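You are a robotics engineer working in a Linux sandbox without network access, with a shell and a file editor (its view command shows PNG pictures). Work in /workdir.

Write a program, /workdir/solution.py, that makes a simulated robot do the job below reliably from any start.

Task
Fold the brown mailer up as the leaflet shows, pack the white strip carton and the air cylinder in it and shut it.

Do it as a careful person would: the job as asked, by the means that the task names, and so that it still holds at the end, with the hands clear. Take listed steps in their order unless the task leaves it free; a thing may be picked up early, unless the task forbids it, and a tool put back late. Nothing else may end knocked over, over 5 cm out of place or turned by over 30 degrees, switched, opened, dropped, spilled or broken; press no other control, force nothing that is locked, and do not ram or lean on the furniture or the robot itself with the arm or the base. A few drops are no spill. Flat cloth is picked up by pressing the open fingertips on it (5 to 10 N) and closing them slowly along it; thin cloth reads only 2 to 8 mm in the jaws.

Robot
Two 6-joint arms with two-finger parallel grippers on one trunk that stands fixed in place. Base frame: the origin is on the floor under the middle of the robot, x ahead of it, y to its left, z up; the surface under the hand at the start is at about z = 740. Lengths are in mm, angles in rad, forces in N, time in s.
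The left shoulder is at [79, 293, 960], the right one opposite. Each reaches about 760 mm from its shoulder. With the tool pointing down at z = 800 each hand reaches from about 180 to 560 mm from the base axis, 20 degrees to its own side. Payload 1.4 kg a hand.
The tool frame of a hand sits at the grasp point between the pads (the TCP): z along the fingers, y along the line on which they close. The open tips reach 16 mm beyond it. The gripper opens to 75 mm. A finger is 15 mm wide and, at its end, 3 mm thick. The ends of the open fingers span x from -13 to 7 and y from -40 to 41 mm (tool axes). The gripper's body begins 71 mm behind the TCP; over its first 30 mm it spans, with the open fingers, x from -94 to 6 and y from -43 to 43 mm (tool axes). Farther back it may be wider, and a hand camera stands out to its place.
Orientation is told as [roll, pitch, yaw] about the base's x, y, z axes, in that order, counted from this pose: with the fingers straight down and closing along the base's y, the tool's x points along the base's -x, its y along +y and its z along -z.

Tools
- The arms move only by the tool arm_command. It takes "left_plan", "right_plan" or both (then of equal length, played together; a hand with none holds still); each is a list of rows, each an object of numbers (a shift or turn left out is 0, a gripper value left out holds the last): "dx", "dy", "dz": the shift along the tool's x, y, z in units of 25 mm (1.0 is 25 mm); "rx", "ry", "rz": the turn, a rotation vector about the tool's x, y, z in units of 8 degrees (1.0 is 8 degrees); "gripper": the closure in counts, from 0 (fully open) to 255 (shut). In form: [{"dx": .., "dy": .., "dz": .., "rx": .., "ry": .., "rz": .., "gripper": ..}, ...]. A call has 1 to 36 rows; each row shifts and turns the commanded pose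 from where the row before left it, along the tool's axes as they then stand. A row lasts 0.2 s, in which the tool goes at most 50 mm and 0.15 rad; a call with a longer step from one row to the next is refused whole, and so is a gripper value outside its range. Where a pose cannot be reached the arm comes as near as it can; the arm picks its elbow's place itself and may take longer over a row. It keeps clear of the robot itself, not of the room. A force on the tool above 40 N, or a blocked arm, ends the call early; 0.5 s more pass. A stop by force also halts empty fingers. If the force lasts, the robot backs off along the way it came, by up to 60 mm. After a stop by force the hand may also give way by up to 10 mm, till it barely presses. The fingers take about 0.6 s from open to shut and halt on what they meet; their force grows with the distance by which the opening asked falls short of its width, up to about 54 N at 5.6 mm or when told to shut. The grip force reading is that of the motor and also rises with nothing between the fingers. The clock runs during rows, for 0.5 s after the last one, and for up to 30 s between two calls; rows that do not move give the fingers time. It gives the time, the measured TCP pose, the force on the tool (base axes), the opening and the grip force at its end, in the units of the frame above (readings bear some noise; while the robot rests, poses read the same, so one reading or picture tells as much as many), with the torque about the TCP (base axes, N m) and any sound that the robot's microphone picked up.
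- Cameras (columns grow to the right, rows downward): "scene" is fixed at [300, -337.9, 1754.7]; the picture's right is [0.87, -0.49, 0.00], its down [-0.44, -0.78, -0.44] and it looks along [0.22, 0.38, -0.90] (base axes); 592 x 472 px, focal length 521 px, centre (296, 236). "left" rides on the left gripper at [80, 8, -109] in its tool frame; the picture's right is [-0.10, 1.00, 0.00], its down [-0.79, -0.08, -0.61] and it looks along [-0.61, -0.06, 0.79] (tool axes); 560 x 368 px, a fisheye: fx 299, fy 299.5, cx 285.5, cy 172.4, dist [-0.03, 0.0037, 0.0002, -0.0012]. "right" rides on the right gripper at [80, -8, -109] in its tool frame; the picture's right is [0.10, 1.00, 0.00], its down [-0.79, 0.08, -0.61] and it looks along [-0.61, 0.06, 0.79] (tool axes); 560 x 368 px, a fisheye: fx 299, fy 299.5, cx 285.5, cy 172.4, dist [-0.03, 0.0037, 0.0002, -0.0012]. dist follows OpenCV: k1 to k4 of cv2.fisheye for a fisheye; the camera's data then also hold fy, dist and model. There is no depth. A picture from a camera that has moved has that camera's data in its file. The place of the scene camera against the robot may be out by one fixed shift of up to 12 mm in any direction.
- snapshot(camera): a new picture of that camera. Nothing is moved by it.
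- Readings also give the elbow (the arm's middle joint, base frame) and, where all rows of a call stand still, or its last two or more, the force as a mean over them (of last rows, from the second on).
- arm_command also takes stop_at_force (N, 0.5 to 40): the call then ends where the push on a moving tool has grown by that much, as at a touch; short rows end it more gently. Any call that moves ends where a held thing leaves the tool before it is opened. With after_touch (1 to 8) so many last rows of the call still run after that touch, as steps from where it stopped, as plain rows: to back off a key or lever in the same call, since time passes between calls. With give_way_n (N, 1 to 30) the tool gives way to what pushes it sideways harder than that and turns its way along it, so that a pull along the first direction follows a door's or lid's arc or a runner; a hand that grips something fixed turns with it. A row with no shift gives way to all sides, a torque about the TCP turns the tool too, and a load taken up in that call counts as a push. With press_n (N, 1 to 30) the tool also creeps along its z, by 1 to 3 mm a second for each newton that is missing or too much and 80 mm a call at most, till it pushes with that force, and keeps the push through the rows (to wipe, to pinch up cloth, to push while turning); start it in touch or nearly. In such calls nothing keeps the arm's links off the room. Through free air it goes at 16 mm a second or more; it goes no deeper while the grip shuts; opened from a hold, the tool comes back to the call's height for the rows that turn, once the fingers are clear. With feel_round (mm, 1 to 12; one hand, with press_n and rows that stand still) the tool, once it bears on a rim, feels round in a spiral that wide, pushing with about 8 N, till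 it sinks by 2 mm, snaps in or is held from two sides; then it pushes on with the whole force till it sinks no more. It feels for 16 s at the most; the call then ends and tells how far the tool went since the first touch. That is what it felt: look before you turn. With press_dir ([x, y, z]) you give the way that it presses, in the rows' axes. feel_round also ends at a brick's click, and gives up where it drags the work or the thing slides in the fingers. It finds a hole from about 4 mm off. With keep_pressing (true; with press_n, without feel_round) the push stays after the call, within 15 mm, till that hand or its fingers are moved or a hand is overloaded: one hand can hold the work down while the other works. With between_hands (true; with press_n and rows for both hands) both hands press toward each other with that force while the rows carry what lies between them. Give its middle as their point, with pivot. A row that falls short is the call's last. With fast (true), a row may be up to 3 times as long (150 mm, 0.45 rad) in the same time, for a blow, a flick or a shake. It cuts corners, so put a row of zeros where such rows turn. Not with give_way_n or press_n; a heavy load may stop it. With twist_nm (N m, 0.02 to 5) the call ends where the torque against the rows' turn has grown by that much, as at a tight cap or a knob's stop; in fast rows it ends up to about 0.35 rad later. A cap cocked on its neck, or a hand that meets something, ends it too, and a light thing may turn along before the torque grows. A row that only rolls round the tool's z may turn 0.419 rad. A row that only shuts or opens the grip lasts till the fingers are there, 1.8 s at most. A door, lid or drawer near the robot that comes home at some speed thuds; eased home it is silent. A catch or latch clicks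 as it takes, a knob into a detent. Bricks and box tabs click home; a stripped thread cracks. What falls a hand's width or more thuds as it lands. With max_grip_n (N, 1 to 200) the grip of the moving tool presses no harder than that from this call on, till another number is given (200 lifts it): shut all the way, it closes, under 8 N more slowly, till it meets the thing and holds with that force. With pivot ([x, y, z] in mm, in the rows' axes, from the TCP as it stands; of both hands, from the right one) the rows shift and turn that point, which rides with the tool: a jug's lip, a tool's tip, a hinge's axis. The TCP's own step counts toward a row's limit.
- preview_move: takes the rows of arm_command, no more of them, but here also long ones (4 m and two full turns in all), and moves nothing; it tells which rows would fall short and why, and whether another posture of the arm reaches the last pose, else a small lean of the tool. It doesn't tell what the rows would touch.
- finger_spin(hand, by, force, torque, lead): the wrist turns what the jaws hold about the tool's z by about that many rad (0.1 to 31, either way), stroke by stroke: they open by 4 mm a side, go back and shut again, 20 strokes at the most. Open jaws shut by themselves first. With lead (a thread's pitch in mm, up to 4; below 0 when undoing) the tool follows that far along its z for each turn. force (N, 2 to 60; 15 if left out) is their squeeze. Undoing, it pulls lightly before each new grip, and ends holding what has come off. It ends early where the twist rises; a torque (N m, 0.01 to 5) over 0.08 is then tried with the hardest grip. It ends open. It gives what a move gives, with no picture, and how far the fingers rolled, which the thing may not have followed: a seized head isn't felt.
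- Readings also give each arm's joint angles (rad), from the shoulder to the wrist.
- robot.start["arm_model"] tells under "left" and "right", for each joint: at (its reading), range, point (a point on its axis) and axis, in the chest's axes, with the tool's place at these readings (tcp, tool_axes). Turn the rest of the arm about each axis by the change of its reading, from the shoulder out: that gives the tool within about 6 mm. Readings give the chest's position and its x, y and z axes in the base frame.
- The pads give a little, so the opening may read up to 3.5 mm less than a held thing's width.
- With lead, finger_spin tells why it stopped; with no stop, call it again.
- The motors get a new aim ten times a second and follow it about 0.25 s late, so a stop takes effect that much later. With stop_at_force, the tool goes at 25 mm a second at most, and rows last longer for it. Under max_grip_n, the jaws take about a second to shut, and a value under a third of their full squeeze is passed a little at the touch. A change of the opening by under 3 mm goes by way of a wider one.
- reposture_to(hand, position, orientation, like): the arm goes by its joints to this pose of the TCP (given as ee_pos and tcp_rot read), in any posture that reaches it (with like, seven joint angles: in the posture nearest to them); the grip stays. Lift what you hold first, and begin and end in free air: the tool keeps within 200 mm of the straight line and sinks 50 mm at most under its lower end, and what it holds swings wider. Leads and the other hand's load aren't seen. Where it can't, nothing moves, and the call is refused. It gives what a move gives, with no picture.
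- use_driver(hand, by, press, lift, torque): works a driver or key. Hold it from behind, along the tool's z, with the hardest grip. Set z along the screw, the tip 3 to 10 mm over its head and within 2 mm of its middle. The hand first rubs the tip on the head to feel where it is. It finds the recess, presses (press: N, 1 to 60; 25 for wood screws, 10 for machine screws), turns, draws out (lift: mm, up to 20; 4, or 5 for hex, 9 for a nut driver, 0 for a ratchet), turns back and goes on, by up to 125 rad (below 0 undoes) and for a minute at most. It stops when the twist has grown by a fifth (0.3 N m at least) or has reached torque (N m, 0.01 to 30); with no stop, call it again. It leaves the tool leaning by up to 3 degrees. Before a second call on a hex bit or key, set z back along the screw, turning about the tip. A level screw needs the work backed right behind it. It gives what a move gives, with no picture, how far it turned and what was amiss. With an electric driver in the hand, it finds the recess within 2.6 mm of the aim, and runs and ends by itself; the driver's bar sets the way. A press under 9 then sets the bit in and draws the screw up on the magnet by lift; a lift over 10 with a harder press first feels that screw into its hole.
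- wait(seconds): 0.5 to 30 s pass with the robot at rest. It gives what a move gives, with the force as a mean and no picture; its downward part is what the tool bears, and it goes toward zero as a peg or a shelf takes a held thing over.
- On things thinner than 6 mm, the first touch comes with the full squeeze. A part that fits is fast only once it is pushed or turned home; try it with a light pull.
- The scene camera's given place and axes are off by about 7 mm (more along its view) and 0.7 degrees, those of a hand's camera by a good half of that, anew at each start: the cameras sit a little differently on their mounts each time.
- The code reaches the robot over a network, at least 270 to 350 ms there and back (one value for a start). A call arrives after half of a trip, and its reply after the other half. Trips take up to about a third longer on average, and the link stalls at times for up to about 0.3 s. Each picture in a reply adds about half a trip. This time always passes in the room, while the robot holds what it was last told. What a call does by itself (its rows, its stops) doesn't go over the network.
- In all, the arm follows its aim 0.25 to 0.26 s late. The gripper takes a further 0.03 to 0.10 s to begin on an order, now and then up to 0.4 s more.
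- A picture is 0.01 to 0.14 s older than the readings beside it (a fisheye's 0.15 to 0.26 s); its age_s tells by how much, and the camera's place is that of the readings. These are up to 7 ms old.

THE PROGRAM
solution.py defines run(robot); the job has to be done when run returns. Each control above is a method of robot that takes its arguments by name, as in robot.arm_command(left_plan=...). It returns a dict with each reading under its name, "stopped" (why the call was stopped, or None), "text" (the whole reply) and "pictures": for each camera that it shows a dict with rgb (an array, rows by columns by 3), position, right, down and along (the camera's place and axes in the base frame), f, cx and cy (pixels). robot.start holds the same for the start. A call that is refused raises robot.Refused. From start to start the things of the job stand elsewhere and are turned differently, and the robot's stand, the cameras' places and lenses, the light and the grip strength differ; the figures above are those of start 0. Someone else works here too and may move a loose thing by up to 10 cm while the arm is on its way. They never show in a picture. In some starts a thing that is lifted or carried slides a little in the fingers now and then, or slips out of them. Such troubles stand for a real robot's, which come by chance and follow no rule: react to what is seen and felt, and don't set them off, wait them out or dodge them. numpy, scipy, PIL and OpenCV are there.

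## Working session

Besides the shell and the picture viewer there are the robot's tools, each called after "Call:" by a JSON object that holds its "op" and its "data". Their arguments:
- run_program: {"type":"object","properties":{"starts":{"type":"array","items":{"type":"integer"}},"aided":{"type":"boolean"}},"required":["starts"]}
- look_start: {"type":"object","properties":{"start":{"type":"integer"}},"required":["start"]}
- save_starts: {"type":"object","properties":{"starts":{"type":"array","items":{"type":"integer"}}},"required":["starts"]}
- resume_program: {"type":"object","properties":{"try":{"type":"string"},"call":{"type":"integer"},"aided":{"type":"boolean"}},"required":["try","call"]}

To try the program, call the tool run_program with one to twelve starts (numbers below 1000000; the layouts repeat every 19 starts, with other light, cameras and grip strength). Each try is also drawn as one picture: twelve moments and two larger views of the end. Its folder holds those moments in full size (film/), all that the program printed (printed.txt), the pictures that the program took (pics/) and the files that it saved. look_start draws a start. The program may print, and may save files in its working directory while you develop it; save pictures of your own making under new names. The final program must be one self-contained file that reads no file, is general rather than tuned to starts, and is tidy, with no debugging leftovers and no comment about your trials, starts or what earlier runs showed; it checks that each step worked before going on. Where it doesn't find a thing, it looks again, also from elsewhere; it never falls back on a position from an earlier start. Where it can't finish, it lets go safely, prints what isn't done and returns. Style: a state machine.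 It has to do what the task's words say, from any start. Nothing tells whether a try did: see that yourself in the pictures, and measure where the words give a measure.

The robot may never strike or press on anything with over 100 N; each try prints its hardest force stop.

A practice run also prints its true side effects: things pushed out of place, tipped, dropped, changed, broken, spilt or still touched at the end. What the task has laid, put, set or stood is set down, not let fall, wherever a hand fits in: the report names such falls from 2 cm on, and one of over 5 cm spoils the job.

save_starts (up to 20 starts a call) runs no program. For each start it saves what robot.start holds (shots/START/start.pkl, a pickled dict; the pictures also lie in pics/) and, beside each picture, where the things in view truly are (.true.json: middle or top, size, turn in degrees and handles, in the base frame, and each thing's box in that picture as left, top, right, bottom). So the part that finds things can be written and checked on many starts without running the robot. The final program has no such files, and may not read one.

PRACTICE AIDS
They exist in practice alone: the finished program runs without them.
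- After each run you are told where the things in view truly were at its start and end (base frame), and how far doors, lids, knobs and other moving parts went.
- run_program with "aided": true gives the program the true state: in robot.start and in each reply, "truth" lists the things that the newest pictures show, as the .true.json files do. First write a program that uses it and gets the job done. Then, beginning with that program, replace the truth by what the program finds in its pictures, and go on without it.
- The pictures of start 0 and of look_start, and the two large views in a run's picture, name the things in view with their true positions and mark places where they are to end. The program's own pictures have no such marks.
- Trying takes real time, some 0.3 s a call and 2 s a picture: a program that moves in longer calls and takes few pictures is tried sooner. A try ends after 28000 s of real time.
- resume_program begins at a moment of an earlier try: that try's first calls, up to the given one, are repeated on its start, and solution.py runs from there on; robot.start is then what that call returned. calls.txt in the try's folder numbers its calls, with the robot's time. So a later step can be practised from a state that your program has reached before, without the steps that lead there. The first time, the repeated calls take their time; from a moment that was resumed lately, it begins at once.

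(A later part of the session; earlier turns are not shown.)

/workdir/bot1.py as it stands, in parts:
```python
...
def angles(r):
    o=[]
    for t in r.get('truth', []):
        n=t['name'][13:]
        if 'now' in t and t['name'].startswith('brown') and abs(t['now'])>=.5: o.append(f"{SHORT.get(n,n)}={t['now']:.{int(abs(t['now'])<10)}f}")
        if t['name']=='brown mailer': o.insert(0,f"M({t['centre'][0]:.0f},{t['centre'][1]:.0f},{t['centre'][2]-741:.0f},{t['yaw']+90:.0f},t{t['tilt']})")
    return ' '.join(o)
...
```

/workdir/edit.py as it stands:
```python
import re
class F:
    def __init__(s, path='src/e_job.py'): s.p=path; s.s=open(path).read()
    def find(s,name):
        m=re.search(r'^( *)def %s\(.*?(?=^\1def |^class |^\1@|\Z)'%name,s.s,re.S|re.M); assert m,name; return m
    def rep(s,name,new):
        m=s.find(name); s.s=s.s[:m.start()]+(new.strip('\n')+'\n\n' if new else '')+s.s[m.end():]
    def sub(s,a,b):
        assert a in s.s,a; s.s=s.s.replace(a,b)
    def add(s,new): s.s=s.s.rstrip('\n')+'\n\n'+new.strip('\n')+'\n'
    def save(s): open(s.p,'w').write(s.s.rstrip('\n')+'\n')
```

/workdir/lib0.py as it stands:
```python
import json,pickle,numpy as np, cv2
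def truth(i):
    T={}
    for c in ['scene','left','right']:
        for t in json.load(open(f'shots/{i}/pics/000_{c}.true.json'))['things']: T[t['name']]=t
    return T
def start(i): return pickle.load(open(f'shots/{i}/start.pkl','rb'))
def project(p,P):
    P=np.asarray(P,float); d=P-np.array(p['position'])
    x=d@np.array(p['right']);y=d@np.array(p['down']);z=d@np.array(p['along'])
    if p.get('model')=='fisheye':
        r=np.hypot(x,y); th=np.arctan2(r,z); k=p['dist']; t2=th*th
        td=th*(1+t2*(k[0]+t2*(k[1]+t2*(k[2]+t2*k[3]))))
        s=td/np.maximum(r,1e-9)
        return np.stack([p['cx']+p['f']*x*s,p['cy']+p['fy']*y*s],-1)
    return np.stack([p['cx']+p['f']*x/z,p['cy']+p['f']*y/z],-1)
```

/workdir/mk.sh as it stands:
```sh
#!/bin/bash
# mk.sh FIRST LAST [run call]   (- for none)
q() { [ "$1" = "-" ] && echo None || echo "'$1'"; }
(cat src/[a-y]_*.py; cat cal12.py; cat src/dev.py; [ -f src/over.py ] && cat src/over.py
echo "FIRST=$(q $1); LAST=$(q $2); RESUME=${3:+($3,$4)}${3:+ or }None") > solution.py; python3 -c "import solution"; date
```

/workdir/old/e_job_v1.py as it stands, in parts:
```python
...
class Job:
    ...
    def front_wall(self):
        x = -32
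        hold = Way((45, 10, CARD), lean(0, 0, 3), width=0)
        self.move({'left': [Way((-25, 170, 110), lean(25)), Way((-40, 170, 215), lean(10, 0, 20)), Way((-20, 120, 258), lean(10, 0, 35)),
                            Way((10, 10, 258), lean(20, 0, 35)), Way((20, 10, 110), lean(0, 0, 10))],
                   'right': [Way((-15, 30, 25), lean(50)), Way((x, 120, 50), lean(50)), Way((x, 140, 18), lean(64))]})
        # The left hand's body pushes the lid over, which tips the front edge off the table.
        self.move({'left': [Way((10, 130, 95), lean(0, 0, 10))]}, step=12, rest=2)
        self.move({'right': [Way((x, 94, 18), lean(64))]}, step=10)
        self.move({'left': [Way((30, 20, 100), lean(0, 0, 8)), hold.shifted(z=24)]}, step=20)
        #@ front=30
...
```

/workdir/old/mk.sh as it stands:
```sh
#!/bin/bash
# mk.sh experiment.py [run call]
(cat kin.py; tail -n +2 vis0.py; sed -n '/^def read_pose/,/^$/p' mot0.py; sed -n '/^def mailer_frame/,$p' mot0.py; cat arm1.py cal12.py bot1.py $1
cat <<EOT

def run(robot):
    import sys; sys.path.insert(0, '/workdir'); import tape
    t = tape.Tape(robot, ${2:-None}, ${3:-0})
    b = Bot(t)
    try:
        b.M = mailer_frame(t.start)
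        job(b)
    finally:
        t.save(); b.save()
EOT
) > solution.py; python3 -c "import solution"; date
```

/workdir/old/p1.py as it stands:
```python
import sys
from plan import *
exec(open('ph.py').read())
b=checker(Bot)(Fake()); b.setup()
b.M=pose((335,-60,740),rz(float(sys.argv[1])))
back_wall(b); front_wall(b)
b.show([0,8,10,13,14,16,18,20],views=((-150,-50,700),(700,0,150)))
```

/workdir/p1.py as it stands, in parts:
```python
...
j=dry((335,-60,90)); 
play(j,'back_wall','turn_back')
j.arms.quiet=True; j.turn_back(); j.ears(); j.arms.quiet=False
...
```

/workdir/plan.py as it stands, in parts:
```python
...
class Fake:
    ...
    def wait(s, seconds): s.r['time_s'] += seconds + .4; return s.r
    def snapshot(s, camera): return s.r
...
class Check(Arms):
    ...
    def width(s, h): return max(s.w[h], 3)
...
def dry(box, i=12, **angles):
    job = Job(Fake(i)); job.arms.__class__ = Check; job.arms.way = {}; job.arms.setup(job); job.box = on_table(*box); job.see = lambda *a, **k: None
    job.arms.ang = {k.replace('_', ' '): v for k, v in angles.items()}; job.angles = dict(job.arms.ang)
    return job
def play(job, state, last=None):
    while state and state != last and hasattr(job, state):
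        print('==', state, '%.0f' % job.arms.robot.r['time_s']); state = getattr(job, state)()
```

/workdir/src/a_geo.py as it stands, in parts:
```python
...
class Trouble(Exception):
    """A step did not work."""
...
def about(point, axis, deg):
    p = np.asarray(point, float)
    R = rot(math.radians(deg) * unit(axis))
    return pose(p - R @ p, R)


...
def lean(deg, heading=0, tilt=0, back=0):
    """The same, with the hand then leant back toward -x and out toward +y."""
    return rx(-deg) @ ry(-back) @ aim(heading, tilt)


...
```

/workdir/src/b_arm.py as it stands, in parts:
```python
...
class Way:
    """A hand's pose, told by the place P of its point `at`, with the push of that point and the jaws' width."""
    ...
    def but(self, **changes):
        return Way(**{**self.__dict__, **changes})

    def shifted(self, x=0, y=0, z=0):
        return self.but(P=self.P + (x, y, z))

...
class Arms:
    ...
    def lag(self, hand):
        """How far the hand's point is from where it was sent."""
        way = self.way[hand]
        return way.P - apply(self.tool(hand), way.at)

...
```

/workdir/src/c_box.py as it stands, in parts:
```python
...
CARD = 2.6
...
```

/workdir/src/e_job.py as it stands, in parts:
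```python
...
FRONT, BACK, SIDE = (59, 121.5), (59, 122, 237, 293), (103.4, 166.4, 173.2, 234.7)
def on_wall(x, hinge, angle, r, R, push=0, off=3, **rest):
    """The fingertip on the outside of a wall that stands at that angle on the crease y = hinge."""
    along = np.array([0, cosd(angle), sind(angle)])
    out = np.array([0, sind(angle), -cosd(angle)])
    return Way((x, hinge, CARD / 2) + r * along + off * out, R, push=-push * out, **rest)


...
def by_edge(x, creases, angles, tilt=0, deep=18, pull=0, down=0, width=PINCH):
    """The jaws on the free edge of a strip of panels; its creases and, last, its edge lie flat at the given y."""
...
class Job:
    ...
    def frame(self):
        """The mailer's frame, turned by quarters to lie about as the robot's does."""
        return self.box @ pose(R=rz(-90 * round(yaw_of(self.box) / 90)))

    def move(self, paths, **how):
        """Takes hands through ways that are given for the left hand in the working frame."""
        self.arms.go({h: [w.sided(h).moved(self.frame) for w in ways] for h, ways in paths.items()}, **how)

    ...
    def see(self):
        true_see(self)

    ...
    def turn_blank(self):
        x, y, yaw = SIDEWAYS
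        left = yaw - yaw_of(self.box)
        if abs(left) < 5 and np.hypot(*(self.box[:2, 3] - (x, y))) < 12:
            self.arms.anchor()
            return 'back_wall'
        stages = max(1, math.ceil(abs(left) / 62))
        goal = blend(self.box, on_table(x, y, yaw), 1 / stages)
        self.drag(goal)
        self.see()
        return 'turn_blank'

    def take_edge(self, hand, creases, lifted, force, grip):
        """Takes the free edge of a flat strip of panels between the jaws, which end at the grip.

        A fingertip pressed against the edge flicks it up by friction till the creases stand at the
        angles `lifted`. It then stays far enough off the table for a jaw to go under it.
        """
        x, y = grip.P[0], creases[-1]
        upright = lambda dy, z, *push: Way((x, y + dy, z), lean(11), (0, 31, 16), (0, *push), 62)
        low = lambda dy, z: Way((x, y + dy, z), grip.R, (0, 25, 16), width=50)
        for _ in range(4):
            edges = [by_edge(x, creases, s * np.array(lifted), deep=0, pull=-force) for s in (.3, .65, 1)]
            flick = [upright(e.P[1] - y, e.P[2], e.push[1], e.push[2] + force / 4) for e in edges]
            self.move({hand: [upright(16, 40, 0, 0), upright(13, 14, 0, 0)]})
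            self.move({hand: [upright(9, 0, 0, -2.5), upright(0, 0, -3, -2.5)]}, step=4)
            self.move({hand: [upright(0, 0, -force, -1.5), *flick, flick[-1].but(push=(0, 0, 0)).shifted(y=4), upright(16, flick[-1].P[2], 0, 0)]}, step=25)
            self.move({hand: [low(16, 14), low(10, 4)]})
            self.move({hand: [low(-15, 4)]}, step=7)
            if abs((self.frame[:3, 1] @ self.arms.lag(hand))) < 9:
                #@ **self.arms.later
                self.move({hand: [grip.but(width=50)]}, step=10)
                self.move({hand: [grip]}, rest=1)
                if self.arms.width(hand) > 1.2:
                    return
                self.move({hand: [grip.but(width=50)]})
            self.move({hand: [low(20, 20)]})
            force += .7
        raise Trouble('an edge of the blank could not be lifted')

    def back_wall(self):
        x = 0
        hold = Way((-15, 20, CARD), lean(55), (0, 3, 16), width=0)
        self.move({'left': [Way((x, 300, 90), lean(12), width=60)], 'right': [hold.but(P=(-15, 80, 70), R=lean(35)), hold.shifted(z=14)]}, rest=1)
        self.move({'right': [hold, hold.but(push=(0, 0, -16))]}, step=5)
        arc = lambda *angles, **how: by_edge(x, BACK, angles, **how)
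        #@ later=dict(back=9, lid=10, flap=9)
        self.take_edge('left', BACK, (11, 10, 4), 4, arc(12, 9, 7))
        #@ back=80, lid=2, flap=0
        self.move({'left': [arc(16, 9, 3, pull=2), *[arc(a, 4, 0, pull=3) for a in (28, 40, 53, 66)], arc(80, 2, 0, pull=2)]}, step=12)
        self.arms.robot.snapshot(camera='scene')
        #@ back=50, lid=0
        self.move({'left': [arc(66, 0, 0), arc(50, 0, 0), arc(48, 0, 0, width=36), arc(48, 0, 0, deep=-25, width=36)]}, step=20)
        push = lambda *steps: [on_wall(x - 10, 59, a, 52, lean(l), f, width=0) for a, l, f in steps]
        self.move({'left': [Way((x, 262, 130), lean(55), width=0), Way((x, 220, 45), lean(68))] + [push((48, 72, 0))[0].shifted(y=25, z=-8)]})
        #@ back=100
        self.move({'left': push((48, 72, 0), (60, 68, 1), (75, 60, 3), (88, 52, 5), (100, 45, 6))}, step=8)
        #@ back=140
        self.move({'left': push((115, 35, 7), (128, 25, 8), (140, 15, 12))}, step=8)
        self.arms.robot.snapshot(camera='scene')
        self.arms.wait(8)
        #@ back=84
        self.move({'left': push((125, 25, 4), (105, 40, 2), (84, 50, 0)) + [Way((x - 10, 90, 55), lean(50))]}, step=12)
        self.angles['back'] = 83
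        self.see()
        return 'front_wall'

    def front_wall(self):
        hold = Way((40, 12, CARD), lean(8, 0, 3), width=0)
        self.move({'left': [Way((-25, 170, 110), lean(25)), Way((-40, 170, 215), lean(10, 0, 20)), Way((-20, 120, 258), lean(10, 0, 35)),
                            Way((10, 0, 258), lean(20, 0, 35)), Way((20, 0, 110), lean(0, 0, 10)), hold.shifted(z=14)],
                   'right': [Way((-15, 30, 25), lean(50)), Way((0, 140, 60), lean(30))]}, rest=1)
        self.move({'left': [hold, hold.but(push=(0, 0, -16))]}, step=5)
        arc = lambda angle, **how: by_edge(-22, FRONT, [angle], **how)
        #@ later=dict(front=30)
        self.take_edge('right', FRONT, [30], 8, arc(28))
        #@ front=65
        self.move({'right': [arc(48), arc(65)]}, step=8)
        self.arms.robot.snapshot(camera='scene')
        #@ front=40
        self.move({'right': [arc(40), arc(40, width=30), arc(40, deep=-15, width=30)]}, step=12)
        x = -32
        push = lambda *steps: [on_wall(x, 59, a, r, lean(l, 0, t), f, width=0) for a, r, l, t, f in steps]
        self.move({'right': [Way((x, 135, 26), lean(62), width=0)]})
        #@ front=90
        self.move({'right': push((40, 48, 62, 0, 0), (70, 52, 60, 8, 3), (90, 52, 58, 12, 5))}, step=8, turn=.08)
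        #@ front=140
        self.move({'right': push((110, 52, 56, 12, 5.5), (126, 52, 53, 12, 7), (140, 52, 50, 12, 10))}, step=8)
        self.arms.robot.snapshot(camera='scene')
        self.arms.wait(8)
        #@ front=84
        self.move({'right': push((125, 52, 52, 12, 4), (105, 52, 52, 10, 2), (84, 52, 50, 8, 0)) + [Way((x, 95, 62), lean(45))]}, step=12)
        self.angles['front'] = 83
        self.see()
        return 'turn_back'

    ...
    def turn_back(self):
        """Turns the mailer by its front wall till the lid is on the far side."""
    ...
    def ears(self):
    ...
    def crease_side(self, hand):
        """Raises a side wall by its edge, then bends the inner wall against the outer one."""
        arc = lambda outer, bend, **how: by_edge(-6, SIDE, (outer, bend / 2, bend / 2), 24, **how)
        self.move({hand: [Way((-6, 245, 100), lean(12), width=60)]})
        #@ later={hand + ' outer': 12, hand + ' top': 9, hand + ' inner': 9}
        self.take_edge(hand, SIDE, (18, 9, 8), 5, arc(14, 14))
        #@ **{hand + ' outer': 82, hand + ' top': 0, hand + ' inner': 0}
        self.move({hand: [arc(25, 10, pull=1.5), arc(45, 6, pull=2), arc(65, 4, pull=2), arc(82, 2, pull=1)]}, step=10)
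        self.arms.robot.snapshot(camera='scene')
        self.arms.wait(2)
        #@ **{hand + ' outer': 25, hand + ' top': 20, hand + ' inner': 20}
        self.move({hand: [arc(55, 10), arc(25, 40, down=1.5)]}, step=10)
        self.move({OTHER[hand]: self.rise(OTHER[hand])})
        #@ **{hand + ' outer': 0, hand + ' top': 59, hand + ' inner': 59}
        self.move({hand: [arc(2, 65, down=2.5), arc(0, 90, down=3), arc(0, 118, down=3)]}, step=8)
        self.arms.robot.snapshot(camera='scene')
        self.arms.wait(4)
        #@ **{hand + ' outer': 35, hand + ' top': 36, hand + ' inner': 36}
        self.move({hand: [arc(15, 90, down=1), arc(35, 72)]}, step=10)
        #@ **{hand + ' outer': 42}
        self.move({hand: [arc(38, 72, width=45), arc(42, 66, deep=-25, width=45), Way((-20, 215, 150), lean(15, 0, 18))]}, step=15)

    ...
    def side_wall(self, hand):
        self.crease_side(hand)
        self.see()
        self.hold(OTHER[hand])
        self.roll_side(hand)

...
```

View /workdir/runs/042_start12/film.png

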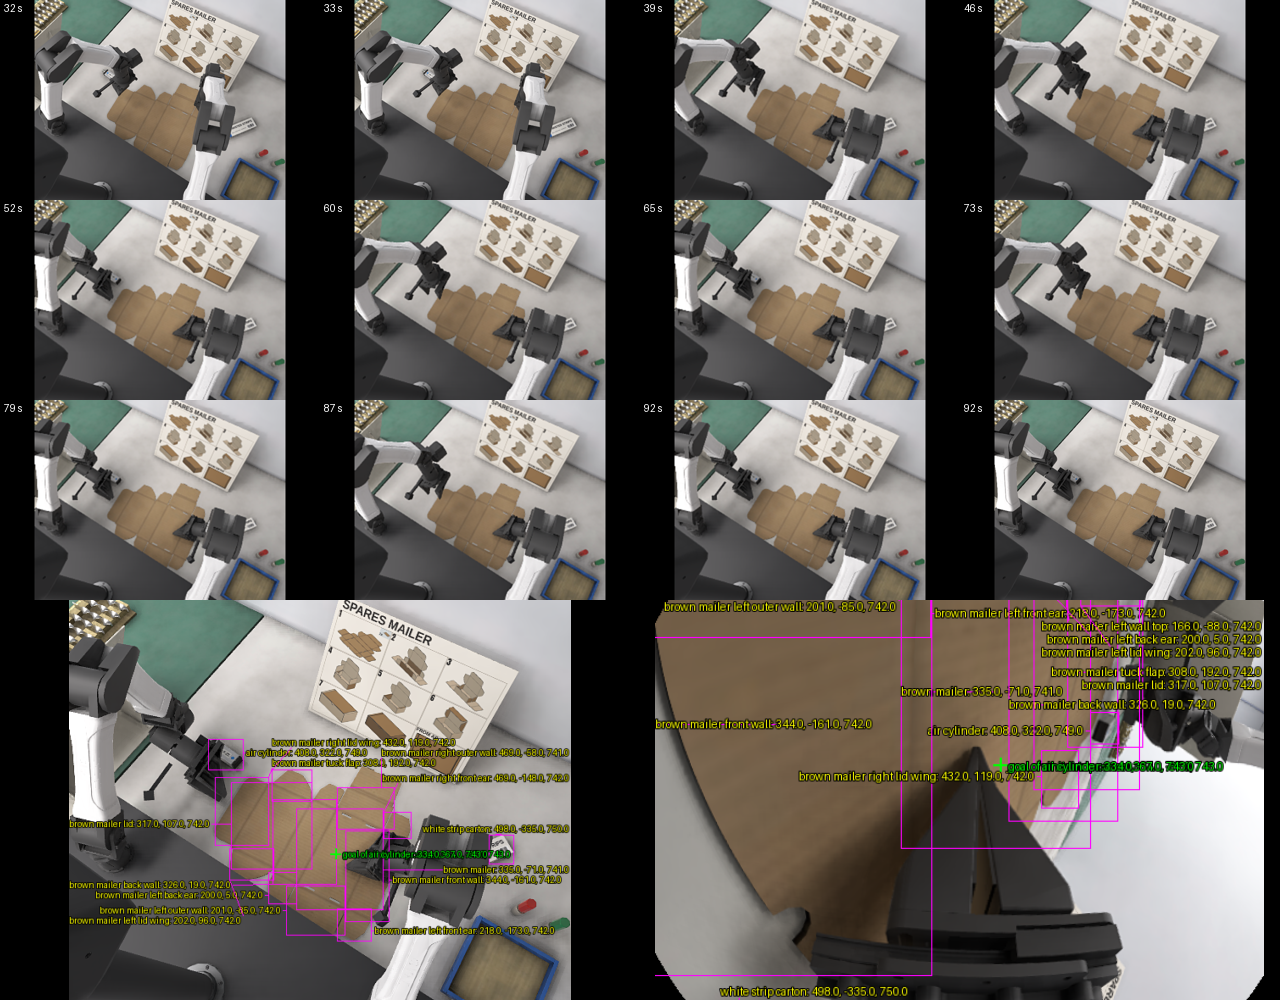

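```bash
cd /workdir; ls old runs/041_start12 runs/040_start12; for r in 039 040 041; do echo "=== $r"; f=$(ls runs/${r}_start12/*.py 2>/dev/null | head -1); [ -n "$f" ] && sed -n '/pickle.dump(spy.log/,$p' $f | head -50; done
```

```text
old:
bot1.py
cal3.pkl
dry.py
e1.py
e10.py
e11.py
e12.py
e13.py
e14.py
e2.py
e3.py
e4.py
e5.py
e6.py
e7.py
e8.py
e9.py
e_job_v1.py
mk.sh
p1.py
ph.py
plan.py
prof.py
rect.py
t1.py
t10.py
t2.py
t3.py
t3b.py
t4.py
t5.py
t6.py
t7.py
t8.py
t9.py

runs/040_start12:
calls.txt
ck_19.pkl
ck_36.pkl
ck_53.pkl
film
film.png
log.pkl
pics
printed.txt
solution.py

runs/041_start12:
calls.txt
ck_19.pkl
film
film.png
log.pkl
pics
printed.txt
solution.py
=== 039
        pickle.dump(spy.log, open('log.pkl', 'wb'))
def trial(self, hand, v, x, y, E):
    w, lam, f, n, dn = [(70, 8, 8, 0, 2), (70, 8, 8, 1, 2), (70, 8, 8, 0, 10), (54, 13, 8, 1, 3), (70, 8, 5, 1, 3)][v]
    at = (0, w / 2, 16)
    def way(dy, z, out, *push):
        return Way((x, y + dy + E[0], z + E[1]), rot(E[2:]) @ lean(out, 0, 0), at, (0, *push), w)
    m = lambda *w, **k: self.move({hand: list(w)}, **k)
    m(way(12, 14, lam, 0, 0))
    m(way(8, 0, lam, 0, -2), way(0, 0, lam, -3, -2), step=4)
    pre = [way(0, 0, lam, -f, -1), way(0, 7, lam, -f, 1), way(2, 7, lam, 0, 0), way(3, 0, lam, 0, -2), way(0, 0, lam, -3, -2)] * n
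    m(*pre, way(0, 0, lam, -4, -dn), way(0, 0, lam, -f, -2), way(0, 6, lam + 3, -f, 1), way(0, 7, 30, -f + 1, 1), way(-1, 7, 45, -4, 1), way(-3, 6, 57, -2, 1), turn=.13, step=4)
    M, A, tl = true_state(self.arms.robot.snapshot(camera='scene'))
    m(way(18, 5, 45, 0, 0), Way((x, y + 5, 40), lean(10), width=0), Way((x, y - 12, 25), lean(10)), Way((x, y - 12, 6), lean(10)))
    m(Way((x, y - 12, 2), lean(10), push=(0, 0, -4)), Way((x, y - 12, 2), lean(10), push=(0, 0, -4)), Way((x, y - 12, 25), lean(10)), step=8)
    return A.get('front', -9) * 1.08 + 2 * (tl[0] if tl else 0) if hand == 'right' else A.get('back', -9) * 4.1 + A.get('lid', 0) * 3 + A.get('flap', 0)
def probe(self):
    rng = np.random.default_rng(2); res = []
    for hand, x, y in (('right', 24, 121.5), ('left', 0, 293)):
        hold = Way((-15, 20, CARD), lean(55), (0, 3, 16), width=0) if hand == 'left' else Way((27, 42, CARD), lean(20), width=0)
        self.move({h: [Way((-20, 200, 130), lean(20, 0, 5), width=0)] for h in HANDS})
        self.move({OTHER[hand]: [hold.shifted(y=40, z=60), hold.shifted(z=14)]}, rest=1)
        self.move({OTHER[hand]: [hold, hold.but(push=(0, 0, -17)), hold.but(push=(0, -2, -17))]}, step=5)
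        self.see()
        for k in range(3 if hand == 'right' else 1):
            E = np.r_[rng.normal(0, [1.5, 1]), rng.normal(0, .025, 3)]
            for v in range(5):
                res.append((hand, v, trial(self, hand, v, x, y, E)))
                self.box = true_state(self.arms.robot.log[-3][1])[0]
        self.move({OTHER[hand]: [hold, hold.shifted(z=40)]})
    for v in range(5): print(v, [round(r[2], 1) for r in res if r[1] == v])
Job.probe = probe
FIRST='probe'; LAST=None; RESUME=(22,18) or None
=== 040
        pickle.dump(spy.log, open('log.pkl', 'wb'))
FIRST=None; LAST='pack'; RESUME=(22,18) or None
=== 041
        pickle.dump(spy.log, open('log.pkl', 'wb'))
def trial(self, hand, v, x, y, E):
    w, lam, f = 62, 11, 7
    n, s = [(0, 1), (1, 1), (1, 0), (1, -1)][v]
    at = ({1: -8, 0: 0, -1: 6.5}[s], w / 2, 16)
    def way(dy, z, out, h, t, *push):
        return Way((x + E[5], y + dy + E[0], z + E[1]), rot(E[2:5]) @ lean(out, h * s, t * s), at, (0, *push), w)
    m = lambda *w, **k: self.move({hand: list(w)}, **k)
    m(way(12, 14, lam, -6, -2, 0, 0))
    m(way(8, 0, lam, -6, -2, 0, -2.5), way(0, 0, lam, -6, -2, -3, -2.5), step=4)
    if n:
        m(way(0, 0, lam, -6, -2, -f, -1.5), way(0, 6, lam, -6, -2, -f, 1), way(3, 7, lam, -6, -2, 0, 0), way(9, 8, lam, -6, -2, 0, 0), step=6)
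    a = true_state(self.arms.reading)[1]
    if n:
        m(way(8, 0, lam, -6, -2, 0, -2.5), way(0, 0, lam, -6, -2, -3, -2.5), step=4)
    m(way(0, 0, lam, -6, -2, -f, -1.5), way(0, 6, lam, -7, 6, -f, 1), way(0, 8, lam + 2, -3, 15, -f, 1), way(0, 8, lam + 6, 10, 21, -f, 1),
      way(-1, 8, 45, 8, 21, -4, 1), way(-3, 8, 58, 4, 21, -2, 1), way(-10, 7, 60, 4, 21, -2, 1), turn=.14, step=6)
    lag = (self.frame[:3, :3].T @ self.arms.lag(hand))[1] * SIGN[hand]
    M, A, tl = true_state(self.arms.robot.snapshot(camera='scene'))
    m(way(18, 8, 45, 0, 10, 0, 0), Way((x, y + 5, 40), lean(10), width=0), Way((x, y - 12, 25), lean(10)), Way((x, y - 12, 6), lean(10)))
    m(Way((x, y - 12, 2), lean(10), push=(0, 0, -4)), Way((x, y - 12, 2), lean(10), push=(0, 0, -4)), Way((x, y - 12, 25), lean(10)), step=8)
    hh = lambda A: A.get('front', -9) * 1.08 if hand == 'right' else A.get('back', -9) * 4.1 + A.get('lid', 0) * 3 + A.get('flap', 0)
    return '%.1f/%.0f/%.0f' % (hh(a), hh(A), -lag)
def probe(self):
    rng = np.random.default_rng(3); res = []
    for hand, x, y in (('right', 22, 121.5), ('left', 0, 293)):
        hold = Way((-15, 20, CARD), lean(55), (0, 3, 16), width=0) if hand == 'left' else Way((27, 42, CARD), lean(20, 0, 3), width=0)
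        self.move({h: [Way((-20, 200, 130), lean(20, 0, 5), width=0)] for h in HANDS})
        self.move({OTHER[hand]: [hold.shifted(y=40, z=60), hold.shifted(z=14)]}, rest=1)
        self.move({OTHER[hand]: [hold, hold.but(push=(0, 0, -17))]}, step=5)
        self.see()
        for k in range(3 if hand == 'right' else 2):
            E = np.r_[rng.normal(0, [1.5, 1]), rng.normal(0, .025, 3), rng.uniform(0, 6)]
            for v in range(4):
                if hand == 'left' and v == 2: continue
                res.append((hand, v, trial(self, hand, v, x if hand == 'left' or v != 2 else x + 6 * k, y, E)))
                self.box = true_state(self.arms.robot.log[-3][1])[0]
        self.move({OTHER[hand]: [hold, hold.shifted(z=40)]})
        for v in range(4): print(v, [r[2] for r in res if r[1] == v])
Job.probe = probe
FIRST='probe'; LAST=None; RESUME=(22,18) or None
```

```bash
cd /workdir; cut -c1-150 runs/041_start12/printed.txt | head -90
```

```text
19 true_see:1 #0 scene M(334,-70,95.8 t0 z1)
   see M(334,-70,95.8)
== 19 probe t=33
20 probe:4 l(200,20,130)d(1,-0,1)F(0,-1,-1)w0 r(-200,20,130)d(1,-2,-1)F(0,-2,-1)w0 M(334,-70,95.9 t0 z1)
21 probe:5 l(42,-27,17)d(1,1,3)F(1,2,0)w0
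22 probe:6 l(42,-27,3)d(5,-1,-2)F(-0,-1,19)w0 M(334,-70,95.9)
23 true_see:1 #1 scene
   see M(334,-70,95.9)
24 <lambda>:0 r(-137,-25,11)d(-1,3,1)F(-2,5,1)w61
25 <lambda>:0 r(-125,-25,-3)d(-0,0,2)F(-3,1,3)w62
26 <lambda>:0 r(-115,-25,4)d(8,3,8)F(1,3,2)w62 M(334,-70,96.0)
27 trial:17 #2 scene
28 <lambda>:0 r(-109,-22,6)d(-2,-1,1)F(-0,1,2)w0
29 <lambda>:0 r(-109,-22,25)d(-1,1,-3)F(0,0,-1)w0
30 <lambda>:0 r(-137,-25,11)d(-1,-4,4)F(0,-1,1)w62
31 <lambda>:0 r(-125,-25,-3)d(-1,-2,3)F(-4,-3,2)w62
32 <lambda>:0 r(-134,-25,5)d(2,0,-2)F(2,-3,-2)w62 F=1
33 <lambda>:0 r(-125,-25,-3)d(2,-2,2)F(-3,2,3)w62
34 <lambda>:0 r(-115,-25,4)d(-4,-1,0)F(-3,2,1)w62 M(334,-70,96.0 t0 z1) B=0 F=5
35 trial:17 #3 scene
36 <lambda>:0 r(-109,-22,6)d(1,-2,2)F(-1,4,1)w0 M(334,-70,96.0) F=1
37 <lambda>:0 r(-109,-22,25)d(-1,0,-3)F(0,2,0)w0
38 <lambda>:0 r(-137,-25,11)d(-1,-2,3)F(0,0,0)w62
39 <lambda>:0 r(-125,-25,-3)d(3,-3,2)F(-4,0,4)w62
40 <lambda>:0 r(-134,-25,5)d(1,0,-3)F(-0,-1,-0)w62
41 <lambda>:0 r(-125,-25,-3)d(-2,-3,2)F(-4,4,3)w62
42 <lambda>:0 r(-115,-25,4)d(7,1,9)F(0,1,2)w62 F=0
43 trial:17 #4 scene
44 <lambda>:0 r(-109,-22,6)d(0,-2,1)F(-0,1,0)w0
45 <lambda>:0 r(-109,-22,25)d(0,2,-3)F(1,0,-0)w0
46 <lambda>:0 r(-137,-25,11)d(2,-2,4)F(-1,-0,1)w62
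47 <lambda>:0 r(-125,-25,-3)d(5,-1,2)F(-3,1,2)w63
48 <lambda>:0 r(-134,-25,5)d(0,-1,-1)F(-0,0,-1)w62 F=0
49 <lambda>:0 r(-125,-25,-3)d(4,-5,2)F(-4,-1,3)w62
50 <lambda>:0 r(-115,-25,4)d(9,-1,10)F(-1,2,1)w62 F=1
51 trial:17 #5 scene
52 <lambda>:0 r(-109,-22,6)d(-1,-2,1)F(-0,-0,-0)w0
53 <lambda>:0 r(-109,-22,25)d(-1,1,-4)F(-0,0,-1)w0
54 <lambda>:0 r(-130,-25,14)d(-1,-1,1)F(-1,2,1)w62
55 <lambda>:0 r(-118,-25,-0)d(-1,-3,0)F(-4,0,4)w62
56 <lambda>:0 r(-108,-25,7)d(7,2,7)F(-1,-1,-1)w62 F=1
57 trial:17 #6 scene
58 <lambda>:0 r(-109,-22,6)d(1,-3,3)F(-0,2,1)w0
59 <lambda>:0 r(-109,-22,25)d(1,-0,-3)F(-0,-1,0)w0
60 <lambda>:0 r(-130,-25,14)d(-0,0,0)F(-1,0,0)w61
61 <lambda>:0 r(-118,-25,-0)d(-1,-2,-0)F(-5,2,3)w62
62 <lambda>:0 r(-127,-25,8)d(1,-1,-2)F(0,0,-1)w61 F=1
63 <lambda>:0 r(-118,-25,-0)d(-1,-4,-0)F(-5,-4,1)w62
64 <lambda>:0 r(-108,-25,7)d(-4,-2,-3)F(-3,1,-0)w62 M(334,-70,95.9 t2 z2) B=2 F=6
65 trial:17 #7 scene
66 <lambda>:0 r(-109,-22,6)d(0,-3,1)F(-0,2,1)w0 M(334,-70,95.9) F=1
67 <lambda>:0 r(-109,-22,25)d(-0,1,-3)F(-1,1,-0)w0
68 <lambda>:0 r(-130,-31,14)d(1,-1,3)F(-1,1,0)w62
69 <lambda>:0 r(-118,-31,-0)d(-1,-4,1)F(-5,2,4)w62
70 <lambda>:0 r(-127,-31,8)d(1,1,-4)F(1,-2,0)w62
71 <lambda>:0 r(-118,-31,-0)d(-1,-3,0)F(-5,2,4)w62
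72 <lambda>:0 r(-108,-31,7)d(8,1,8)F(-0,1,1)w62
73 trial:17 #8 scene
74 <lambda>:0 r(-109,-28,6)d(1,-3,1)F(-1,1,0)w0
75 <lambda>:0 r(-109,-28,25)d(0,2,-4)F(-0,-0,-1)w0
76 <lambda>:0 r(-130,-25,14)d(1,0,-0)F(1,4,2)w62
77 <lambda>:0 r(-118,-25,-0)d(-1,-4,1)F(-4,-3,2)w62
78 <lambda>:0 r(-127,-25,8)d(1,0,-3)F(0,2,-0)w62
79 <lambda>:0 r(-118,-25,-0)d(-1,-4,1)F(-5,1,3)w62
80 <lambda>:0 r(-108,-25,7)d(9,-1,9)F(1,4,2)w62 RFe=0
81 trial:17 #9 scene
82 <lambda>:0 r(-109,-22,6)d(2,-2,2)F(-0,1,2)w0
83 <lambda>:0 r(-109,-22,25)d(1,1,-4)F(-0,-1,-1)w0
84 <lambda>:0 r(-133,-26,13)d(2,-2,-1)F(-1,-0,1)w62
85 <lambda>:0 r(-121,-26,-1)d(2,-1,0)F(-5,2,3)w62
86 <lambda>:0 r(-111,-26,6)d(-13,-4,-2)F(-10,4,5)w62 M(335,-68,96.4) F=1
87 trial:17 #10 scene
88 <lambda>:0 r(-109,-22,6)d(2,-2,1)F(-1,3,1)w0
89 <lambda>:0 r(-109,-22,25)d(1,2,-4)F(-1,0,-1)w0
90 <lambda>:0 r(-133,-26,13)d(0,-1,-1)F(-0,1,1)w62
91 <lambda>:0 r(-121,-26,-1)d(2,-2,0)F(-4,4,5)w62
92 <lambda>:0 r(-130,-26,7)d(1,-1,-3)F(1,-1,-1)w62
93 <lambda>:0 r(-121,-26,-1)d(-1,-2,1)F(-2,2,0)w62
94 <lambda>:0 r(-111,-26,6)d(-3,-1,-2)F(-3,1,0)w62 M(335,-68,96.4 t1 z1) B=1 F=6
95 trial:17 #11 scene
96 <lambda>:0 r(-110,-22,6)d(2,-3,3)F(-1,0,1)w0 M(335,-68,96.6) F=1
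97 <lambda>:0 r(-110,-22,25)d(-0,0,-5)F(-0,3,1)w0
98 <lambda>:0 r(-133,-38,13)d(-1,-0,1)F(0,5,1)w62
99 <lambda>:0 r(-121,-38,-1)d(1,-3,0)F(-4,0,3)w62
100 <lambda>:0 r(-130,-38,7)d(2,-2,-4)F(1,-2,-2)w62 F=1
101 <lambda>:0 r(-121,-38,-1)d(1,-4,1)F(-5,3,3)w62
102 <lambda>:0 r(-111,-38,6)d(-5,-3,-3)F(-3,3,-0)w62 M(335,-68,96.4 t0 z1) F=4
103 trial:17 #12 scene
104 <lambda>:0 r(-109,-34,6)d(0,-3,2)F(0,-1,1)w0 M(335,-68,96.4) F=1
105 <lambda>:0 r(-109,-34,25)d(0,1,-4)F(0,-1,-1)w0
```

```bash
cd /workdir; cat > /tmp/e.py <<'EOF'
from edit import F
f=F()
f.rep('take_edge', '''
    def pinch(self, hand, grip, wide=50):
        """Shuts the jaws, which stand round a card, and tells whether they hold it."""
        self.move({hand: [grip.but(width=wide)]}, step=10)
        self.move({hand: [grip]}, rest=1)
        if self.arms.width(hand) > 1.2:
            return True
        self.move({hand: [grip.but(width=wide)]})
        return False

    def take_edge(self, hand, creases, lifted, grip):
        """Takes the free edge of a flat strip of panels between the jaws, which end at the grip.

        A fingertip is pressed against the edge, rolled in under it and lifts it till the creases stand at
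        the angles `lifted`. The edge then stays far enough off the table for a jaw to go under it.
        """
        x, y = grip.P[0], creases[-1]
        pry = lambda dy, z, out, heading, tilt, *push: Way((x, y + dy, z), lean(out, heading, tilt), (6.5, -3, 16), (0, *push), 0)
        low = lambda dy, z: Way((x, y + dy, z), grip.R, (0, 25, 16), width=50)
        top = by_edge(x, creases, lifted, deep=12).P
        for _ in range(5):
            self.move({hand: [pry(14, 40, 14, 6, 0, 0, 0), pry(11, 14, 14, 6, 0, 0, 0)]})
            self.move({hand: [pry(7, 0, 14, 6, 0, 0, -2), pry(0, 0, 14, 6, 0, -5, -2)]}, step=4)
            self.move({hand: [pry(0, 0, 14, 6, 0, -8, -1), pry(0, 5, 14, 6, -8, -8, 0), pry(0, 10, 14, 6, -25, -8, 0), pry(0, 11, 16, -15, -25, -8, 0),
                              pry(-1, 18, 38, -15, -25, -4, 0), pry(-3, 32, 54, -15, -22, -3, 0)]}, step=4)
            self.move({hand: [pry(-15, 40, 64, -10, -15, -1, 0), pry(top[1] - y, top[2], 70, -3, -5, 0, 0)]}, step=8, turn=.1)
            self.arms.robot.snapshot(camera='scene')
            self.move({hand: [pry(-10, 45, 70, 0, 0, 0, 0), pry(20, 40, 70, 0, 0, 0, 0), low(16, 14), low(10, 4)]}, step=20)
            self.move({hand: [low(-15, 4)]}, step=7)
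            #@ **self.arms.later
            if abs(self.frame[:3, 1] @ self.arms.lag(hand)) < 9 and self.pinch(hand, grip):
                return
            self.move({hand: [low(20, 20)]})
        raise Trouble('an edge of the blank could not be lifted')

    def pin_from_front(self):
        hold = Way((-15, 20, CARD), lean(55), (0, 3, 16), width=0)
        self.move({'right': [hold.but(P=(-15, 80, 70), R=lean(35)), hold.shifted(z=14)]}, rest=1)
        self.move({'right': [hold, hold.but(push=(0, 0, -16))]}, step=5)

    def crease_back(self):
        x = 0
        self.move({'left': [Way((x, 300, 90), lean(12), width=0)]})
        self.pin_from_front()
        arc = lambda *angles, **how: by_edge(x, BACK, angles, **how)
        #@ later=dict(back=9, lid=10, flap=9)
        self.take_edge('left', BACK, (19, 12, 3), arc(12, 6, 3))
        #@ back=80, lid=2, flap=0
        self.move({'left': [arc(18, 6, 2, pull=2), *[arc(a, 3, 0, pull=3) for a in (28, 40, 53, 66)], arc(82, 1, 0, pull=2)]}, step=12)
        self.arms.robot.snapshot(camera='scene')
        #@ back=48, lid=0
        self.move({'left': [arc(66, 0, 0), arc(48, 0, 0)]}, step=20)
        return 'crease_front'

    def crease_front(self):
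        """Tips the blank by its lid, so that the right hand can take the front wall and give it a first bend."""
        x, tip = -15, 17
        arc = lambda *angles, **how: by_edge(0, BACK, angles, **how)
        grip = by_edge(x, (-59, 121.5), [tip])
        ahead = by_edge(x, (-59, 121.5), [tip], deep=-30, width=60)
        self.move({'right': [Way((-15, 30, 20), lean(55)), Way((x, 150, 70), lean(60)), ahead]})
        #@ M=self.box @ about((59, 0, 0), (0, 1, 0), tip)
        self.move({'left': [arc(36, 0, 0), arc(25, 0, 0)]}, step=12)
        self.arms.robot.snapshot(camera='scene')
        if not self.pinch('right', grip, 60):
            raise Trouble('the front wall was not caught')
        self.move({'left': [arc(25, 0, 0, width=50), arc(27, 0, 0, deep=-25, width=50)]}, step=20)
        bend = lambda angle, **how: by_edge(x, FRONT, [angle], **how)
        #@ front=34
        self.move({'right': [bend(24), bend(34, down=2.5)]}, step=8)
        self.arms.robot.snapshot(camera='scene')
        #@ front=19
        self.move({'right': [bend(20), bend(20, width=24), bend(20, deep=-15, width=24).shifted(z=3), Way((x, 135, 75), lean(45))]}, step=12)
        self.see()
        return 'back_wall'
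''')
f.rep('back_wall','''
    def back_wall(self):
        x = -10
        self.pin_from_front()
        push = lambda *steps: [on_wall(x, 59, a, 52, lean(l), f, width=0) for a, l, f in steps]
        self.move({'left': [Way((x, 290, 90), lean(62), width=0), Way((x, 220, 45), lean(68))] + [push((48, 72, 0))[0].shifted(y=25, z=-8)]})
        #@ back=100
        self.move({'left': push((48, 72, 0), (60, 68, 1), (75, 60, 3), (88, 52, 5), (100, 45, 6))}, step=8)
        #@ back=140
        self.move({'left': push((115, 35, 7), (128, 25, 8), (140, 15, 12))}, step=8)
        self.arms.robot.snapshot(camera='scene')
        self.arms.wait(8)
        #@ back=84
        self.move({'left': push((125, 25, 4), (105, 40, 2), (84, 50, 0)) + [Way((x, 90, 55), lean(50))]}, step=12)
        self.angles['back'] = 83
        self.see()
        return 'front_wall'
''')
f.rep('front_wall','''
    def front_wall(self):
        x = -32
        hold = Way((40, 12, CARD), lean(8, 0, 3), width=0)
        self.move({'left': [Way((-25, 170, 110), lean(25)), Way((-40, 170, 215), lean(10, 0, 20)), Way((-20, 120, 258), lean(10, 0, 35)),
                            Way((10, 0, 258), lean(20, 0, 35)), Way((20, 0, 110), lean(0, 0, 10)), hold.shifted(z=14)],
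                   'right': [Way((-15, 30, 25), lean(50)), Way((x, 140, 60), lean(50)), Way((x, 142, 14), lean(64))]}, rest=1)
        self.move({'left': [hold, hold.but(push=(0, 0, -16))]}, step=5)
        push = lambda *steps: [on_wall(x, 59, a, r, lean(l, 0, t), f, width=0) for a, r, l, t, f in steps]
        #@ front=30
        self.move({'right': [Way((x, 132, 5), lean(62), width=0), Way((x, 108, 6), lean(62)), Way((x, 100, 18), lean(62))]}, step=8)
        #@ front=90
        self.move({'right': push((48, 48, 62, 0, 3), (70, 52, 60, 8, 4), (90, 52, 58, 12, 5))}, step=8, turn=.08)
        #@ front=140
        self.move({'right': push((110, 52, 56, 12, 5.5), (126, 52, 53, 12, 7), (140, 52, 50, 12, 10))}, step=8)
        self.arms.robot.snapshot(camera='scene')
        self.arms.wait(8)
        #@ front=84
        self.move({'right': push((125, 52, 52, 12, 4), (105, 52, 52, 10, 2), (84, 52, 50, 8, 0)) + [Way((x, 95, 62), lean(45))]}, step=12)
        self.angles['front'] = 83
        self.see()
        return 'turn_back'
''')
f.sub("            return 'back_wall'\n        stages","            return 'crease_back'\n        stages")
f.sub("self.take_edge(hand, SIDE, (18, 9, 8), 5, arc(14, 14))","self.take_edge(hand, SIDE, (24, 8, 6), arc(16, 8))")
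f.sub("Way((-6, 245, 100), lean(12), width=60)","Way((-6, 245, 100), lean(12), width=0)")
f.save()
EOF
python3 /tmp/e.py; cat p1.py
```

```text
from plan import *
j=dry((335,-60,90)); 
play(j,'back_wall','turn_back')
j.arms.quiet=True; j.turn_back(); j.ears(); j.arms.quiet=False
j.side_wall('left')
```

```bash
cd /workdir; cat > p1.py <<'EOF'
from plan import *
j=dry((335,-60,90)); 
play(j,'crease_back','turn_back')
j.arms.quiet=True; j.turn_back(); j.ears(); j.arms.quiet=False
j.side_wall('left')
EOF
time python3 p1.py; ./mk.sh crease_back pack 22 18
```

```text
== crease_back 0
 0   2.1 crease_ba:2  l-q4=0.14
 2   8.5 pin_from_:3  r-box=6(body/front)
 3  10.0 take_edge:11 r-box=6(body/front)
 4  12.1 take_edge:12 r-box=6(body/front)
 5  16.6 take_edge:13 r-box=6(body/front)
 6  19.9 take_edge:15 r-box=6(body/front)
 7  22.4 take_edge:17 l-tab=4(finger+) r-box=6(body/front)
 8  24.1 take_edge:18 l-tab=4(finger+) r-box=6(body/front)
 9  25.8 pinch:2      r-box=6(body/front)
10  27.1 pinch:3      r-box=6(body/front)
11  32.8 crease_ba:8  r-box=6(body/front)
12  35.3 crease_ba:11 r-box=6(body/front)
== crease_front 35
19  50.8 crease_fr:18 r-tab=-0(body)
== back_wall 51
20  52.9 pin_from_:2  r-box=5(body/front)
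21  55.2 pin_from_:3  r-box=-5(body/front)
22  57.5 back_wall:4  r-box=-5(body/front) l-jump=0.38
23  60.8 back_wall:6  r-box=-5(body/front)
24  62.9 back_wall:8  r-box=-5(body/front)
25  74.2 back_wall:12 r-box=-5(body/front)
== front_wall 74
26  79.9 front_wal:3  l-box=-0(body/right wing) r-tab=6(body) r-box=-1(body/front)
27  82.2 front_wal:6  l-box=-2(body/right wing) r-tab=6(body)
28  84.7 front_wal:9  l-box=-2(body/right wing) r-tab=0(body)
29  87.4 front_wal:11 l-box=-2(body/right wing) r-bar=18(cam/bar)
30  89.7 front_wal:13 hands=24(body/finger+) l-box=-2(body/right wing) r-bar=18(cam/bar)
31 100.8 front_wal:17 l-box=-2(body/right wing) r-bar=18(cam/bar)
77 253.4 take_edge:17 l-tab=4(finger+) l-jump=0.40
78 255.1 take_edge:18 l-tab=4(finger+)
84 273.5 crease_si:14 l-box=-1(finger-/left inner)
85 280.0 crease_si:18 l-box=6(finger-/left inner)
92 297.7 roll_side:11 l-box=2(finger+/left front ear)
93 299.6 roll_side:14 l-box=-6(finger-/left inner)
94 301.5 roll_side:16 l-box=-7(finger-/left inner)
95 303.2 roll_side:17 l-box=4(finger-/left inner)
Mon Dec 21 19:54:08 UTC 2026
real	0m17.857s
user	0m17.530s
sys	0m0.364s
```

```bash
cd /workdir; cat > /tmp/e.py <<'EOF'
from edit import F
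f=F()
f.sub("[bend(20), bend(20, width=24), bend(20, deep=-15, width=24).shifted(z=3), Way((x, 135, 75), lean(45))]","[bend(24), bend(24, width=30), bend(24, deep=-15, width=30).but(R=lean(60)), Way((x, 135, 75), lean(45))]")
f.sub("hold = Way((40, 12, CARD), lean(8, 0, 3), width=0)","hold = Way((45, 10, CARD), lean(0, 0, 3), width=0)")
f.sub("Way((x, 142, 14), lean(64))]}, rest=1)","Way((x, 142, 18), lean(56))]}, rest=1)")
f.sub("[Way((x, 132, 5), lean(62), width=0), Way((x, 108, 6), lean(62)), Way((x, 100, 18), lean(62))]","[Way((x, 132, 4), lean(54), width=0), Way((x, 110, 5), lean(54)), Way((x, 100, 18), lean(58))]")
f.sub("hold = Way((-15, 20, CARD), lean(55), (0, 3, 16), width=0)\n        self.move({'right': [hold.but(P=(-15, 80, 70)","hold = Way((-15, 20, CARD), lean(52), (0, 3, 16), width=0)\n        self.move({'right': [hold.but(P=(-15, 80, 70)")
f.sub("Way((x, 300, 90), lean(12), width=0)","Way((x, 300, 90), lean(14, 6), width=0)")
f.save()
EOF
python3 /tmp/e.py; python3 p1.py | sed -n '/== crease_front/,$p'; ./mk.sh crease_back pack 22 18
```

```text
== crease_front 35
== back_wall 51
21  55.0 pin_from_:3  r-box=-2(body/front)
22  57.3 back_wall:4  r-box=-2(body/front) l-jump=0.38
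23  60.6 back_wall:6  r-box=-2(body/front)
24  62.7 back_wall:8  r-box=-2(body/front)
25  74.0 back_wall:12 r-box=-2(body/front)
== front_wall 74
26  79.7 front_wal:3  r-box=2(body/front)
29  87.4 front_wal:11 r-bar=18(cam/bar)
30  89.7 front_wal:13 hands=18(body/finger+) l-box=6(finger-/front) r-bar=18(cam/bar)
31 100.8 front_wal:17 hands=22(body/finger+) r-bar=18(cam/bar)
77 253.4 take_edge:17 l-tab=4(finger+) l-jump=0.40
78 255.1 take_edge:18 l-tab=4(finger+)
84 273.5 crease_si:14 l-box=-1(finger-/left inner)
85 280.0 crease_si:18 l-box=6(finger-/left inner)
92 297.7 roll_side:11 l-box=2(finger+/left front ear)
93 299.6 roll_side:14 l-box=-6(finger-/left inner)
94 301.5 roll_side:16 l-box=-7(finger-/left inner)
95 303.2 roll_side:17 l-box=4(finger-/left inner)
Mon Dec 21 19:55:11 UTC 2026
```

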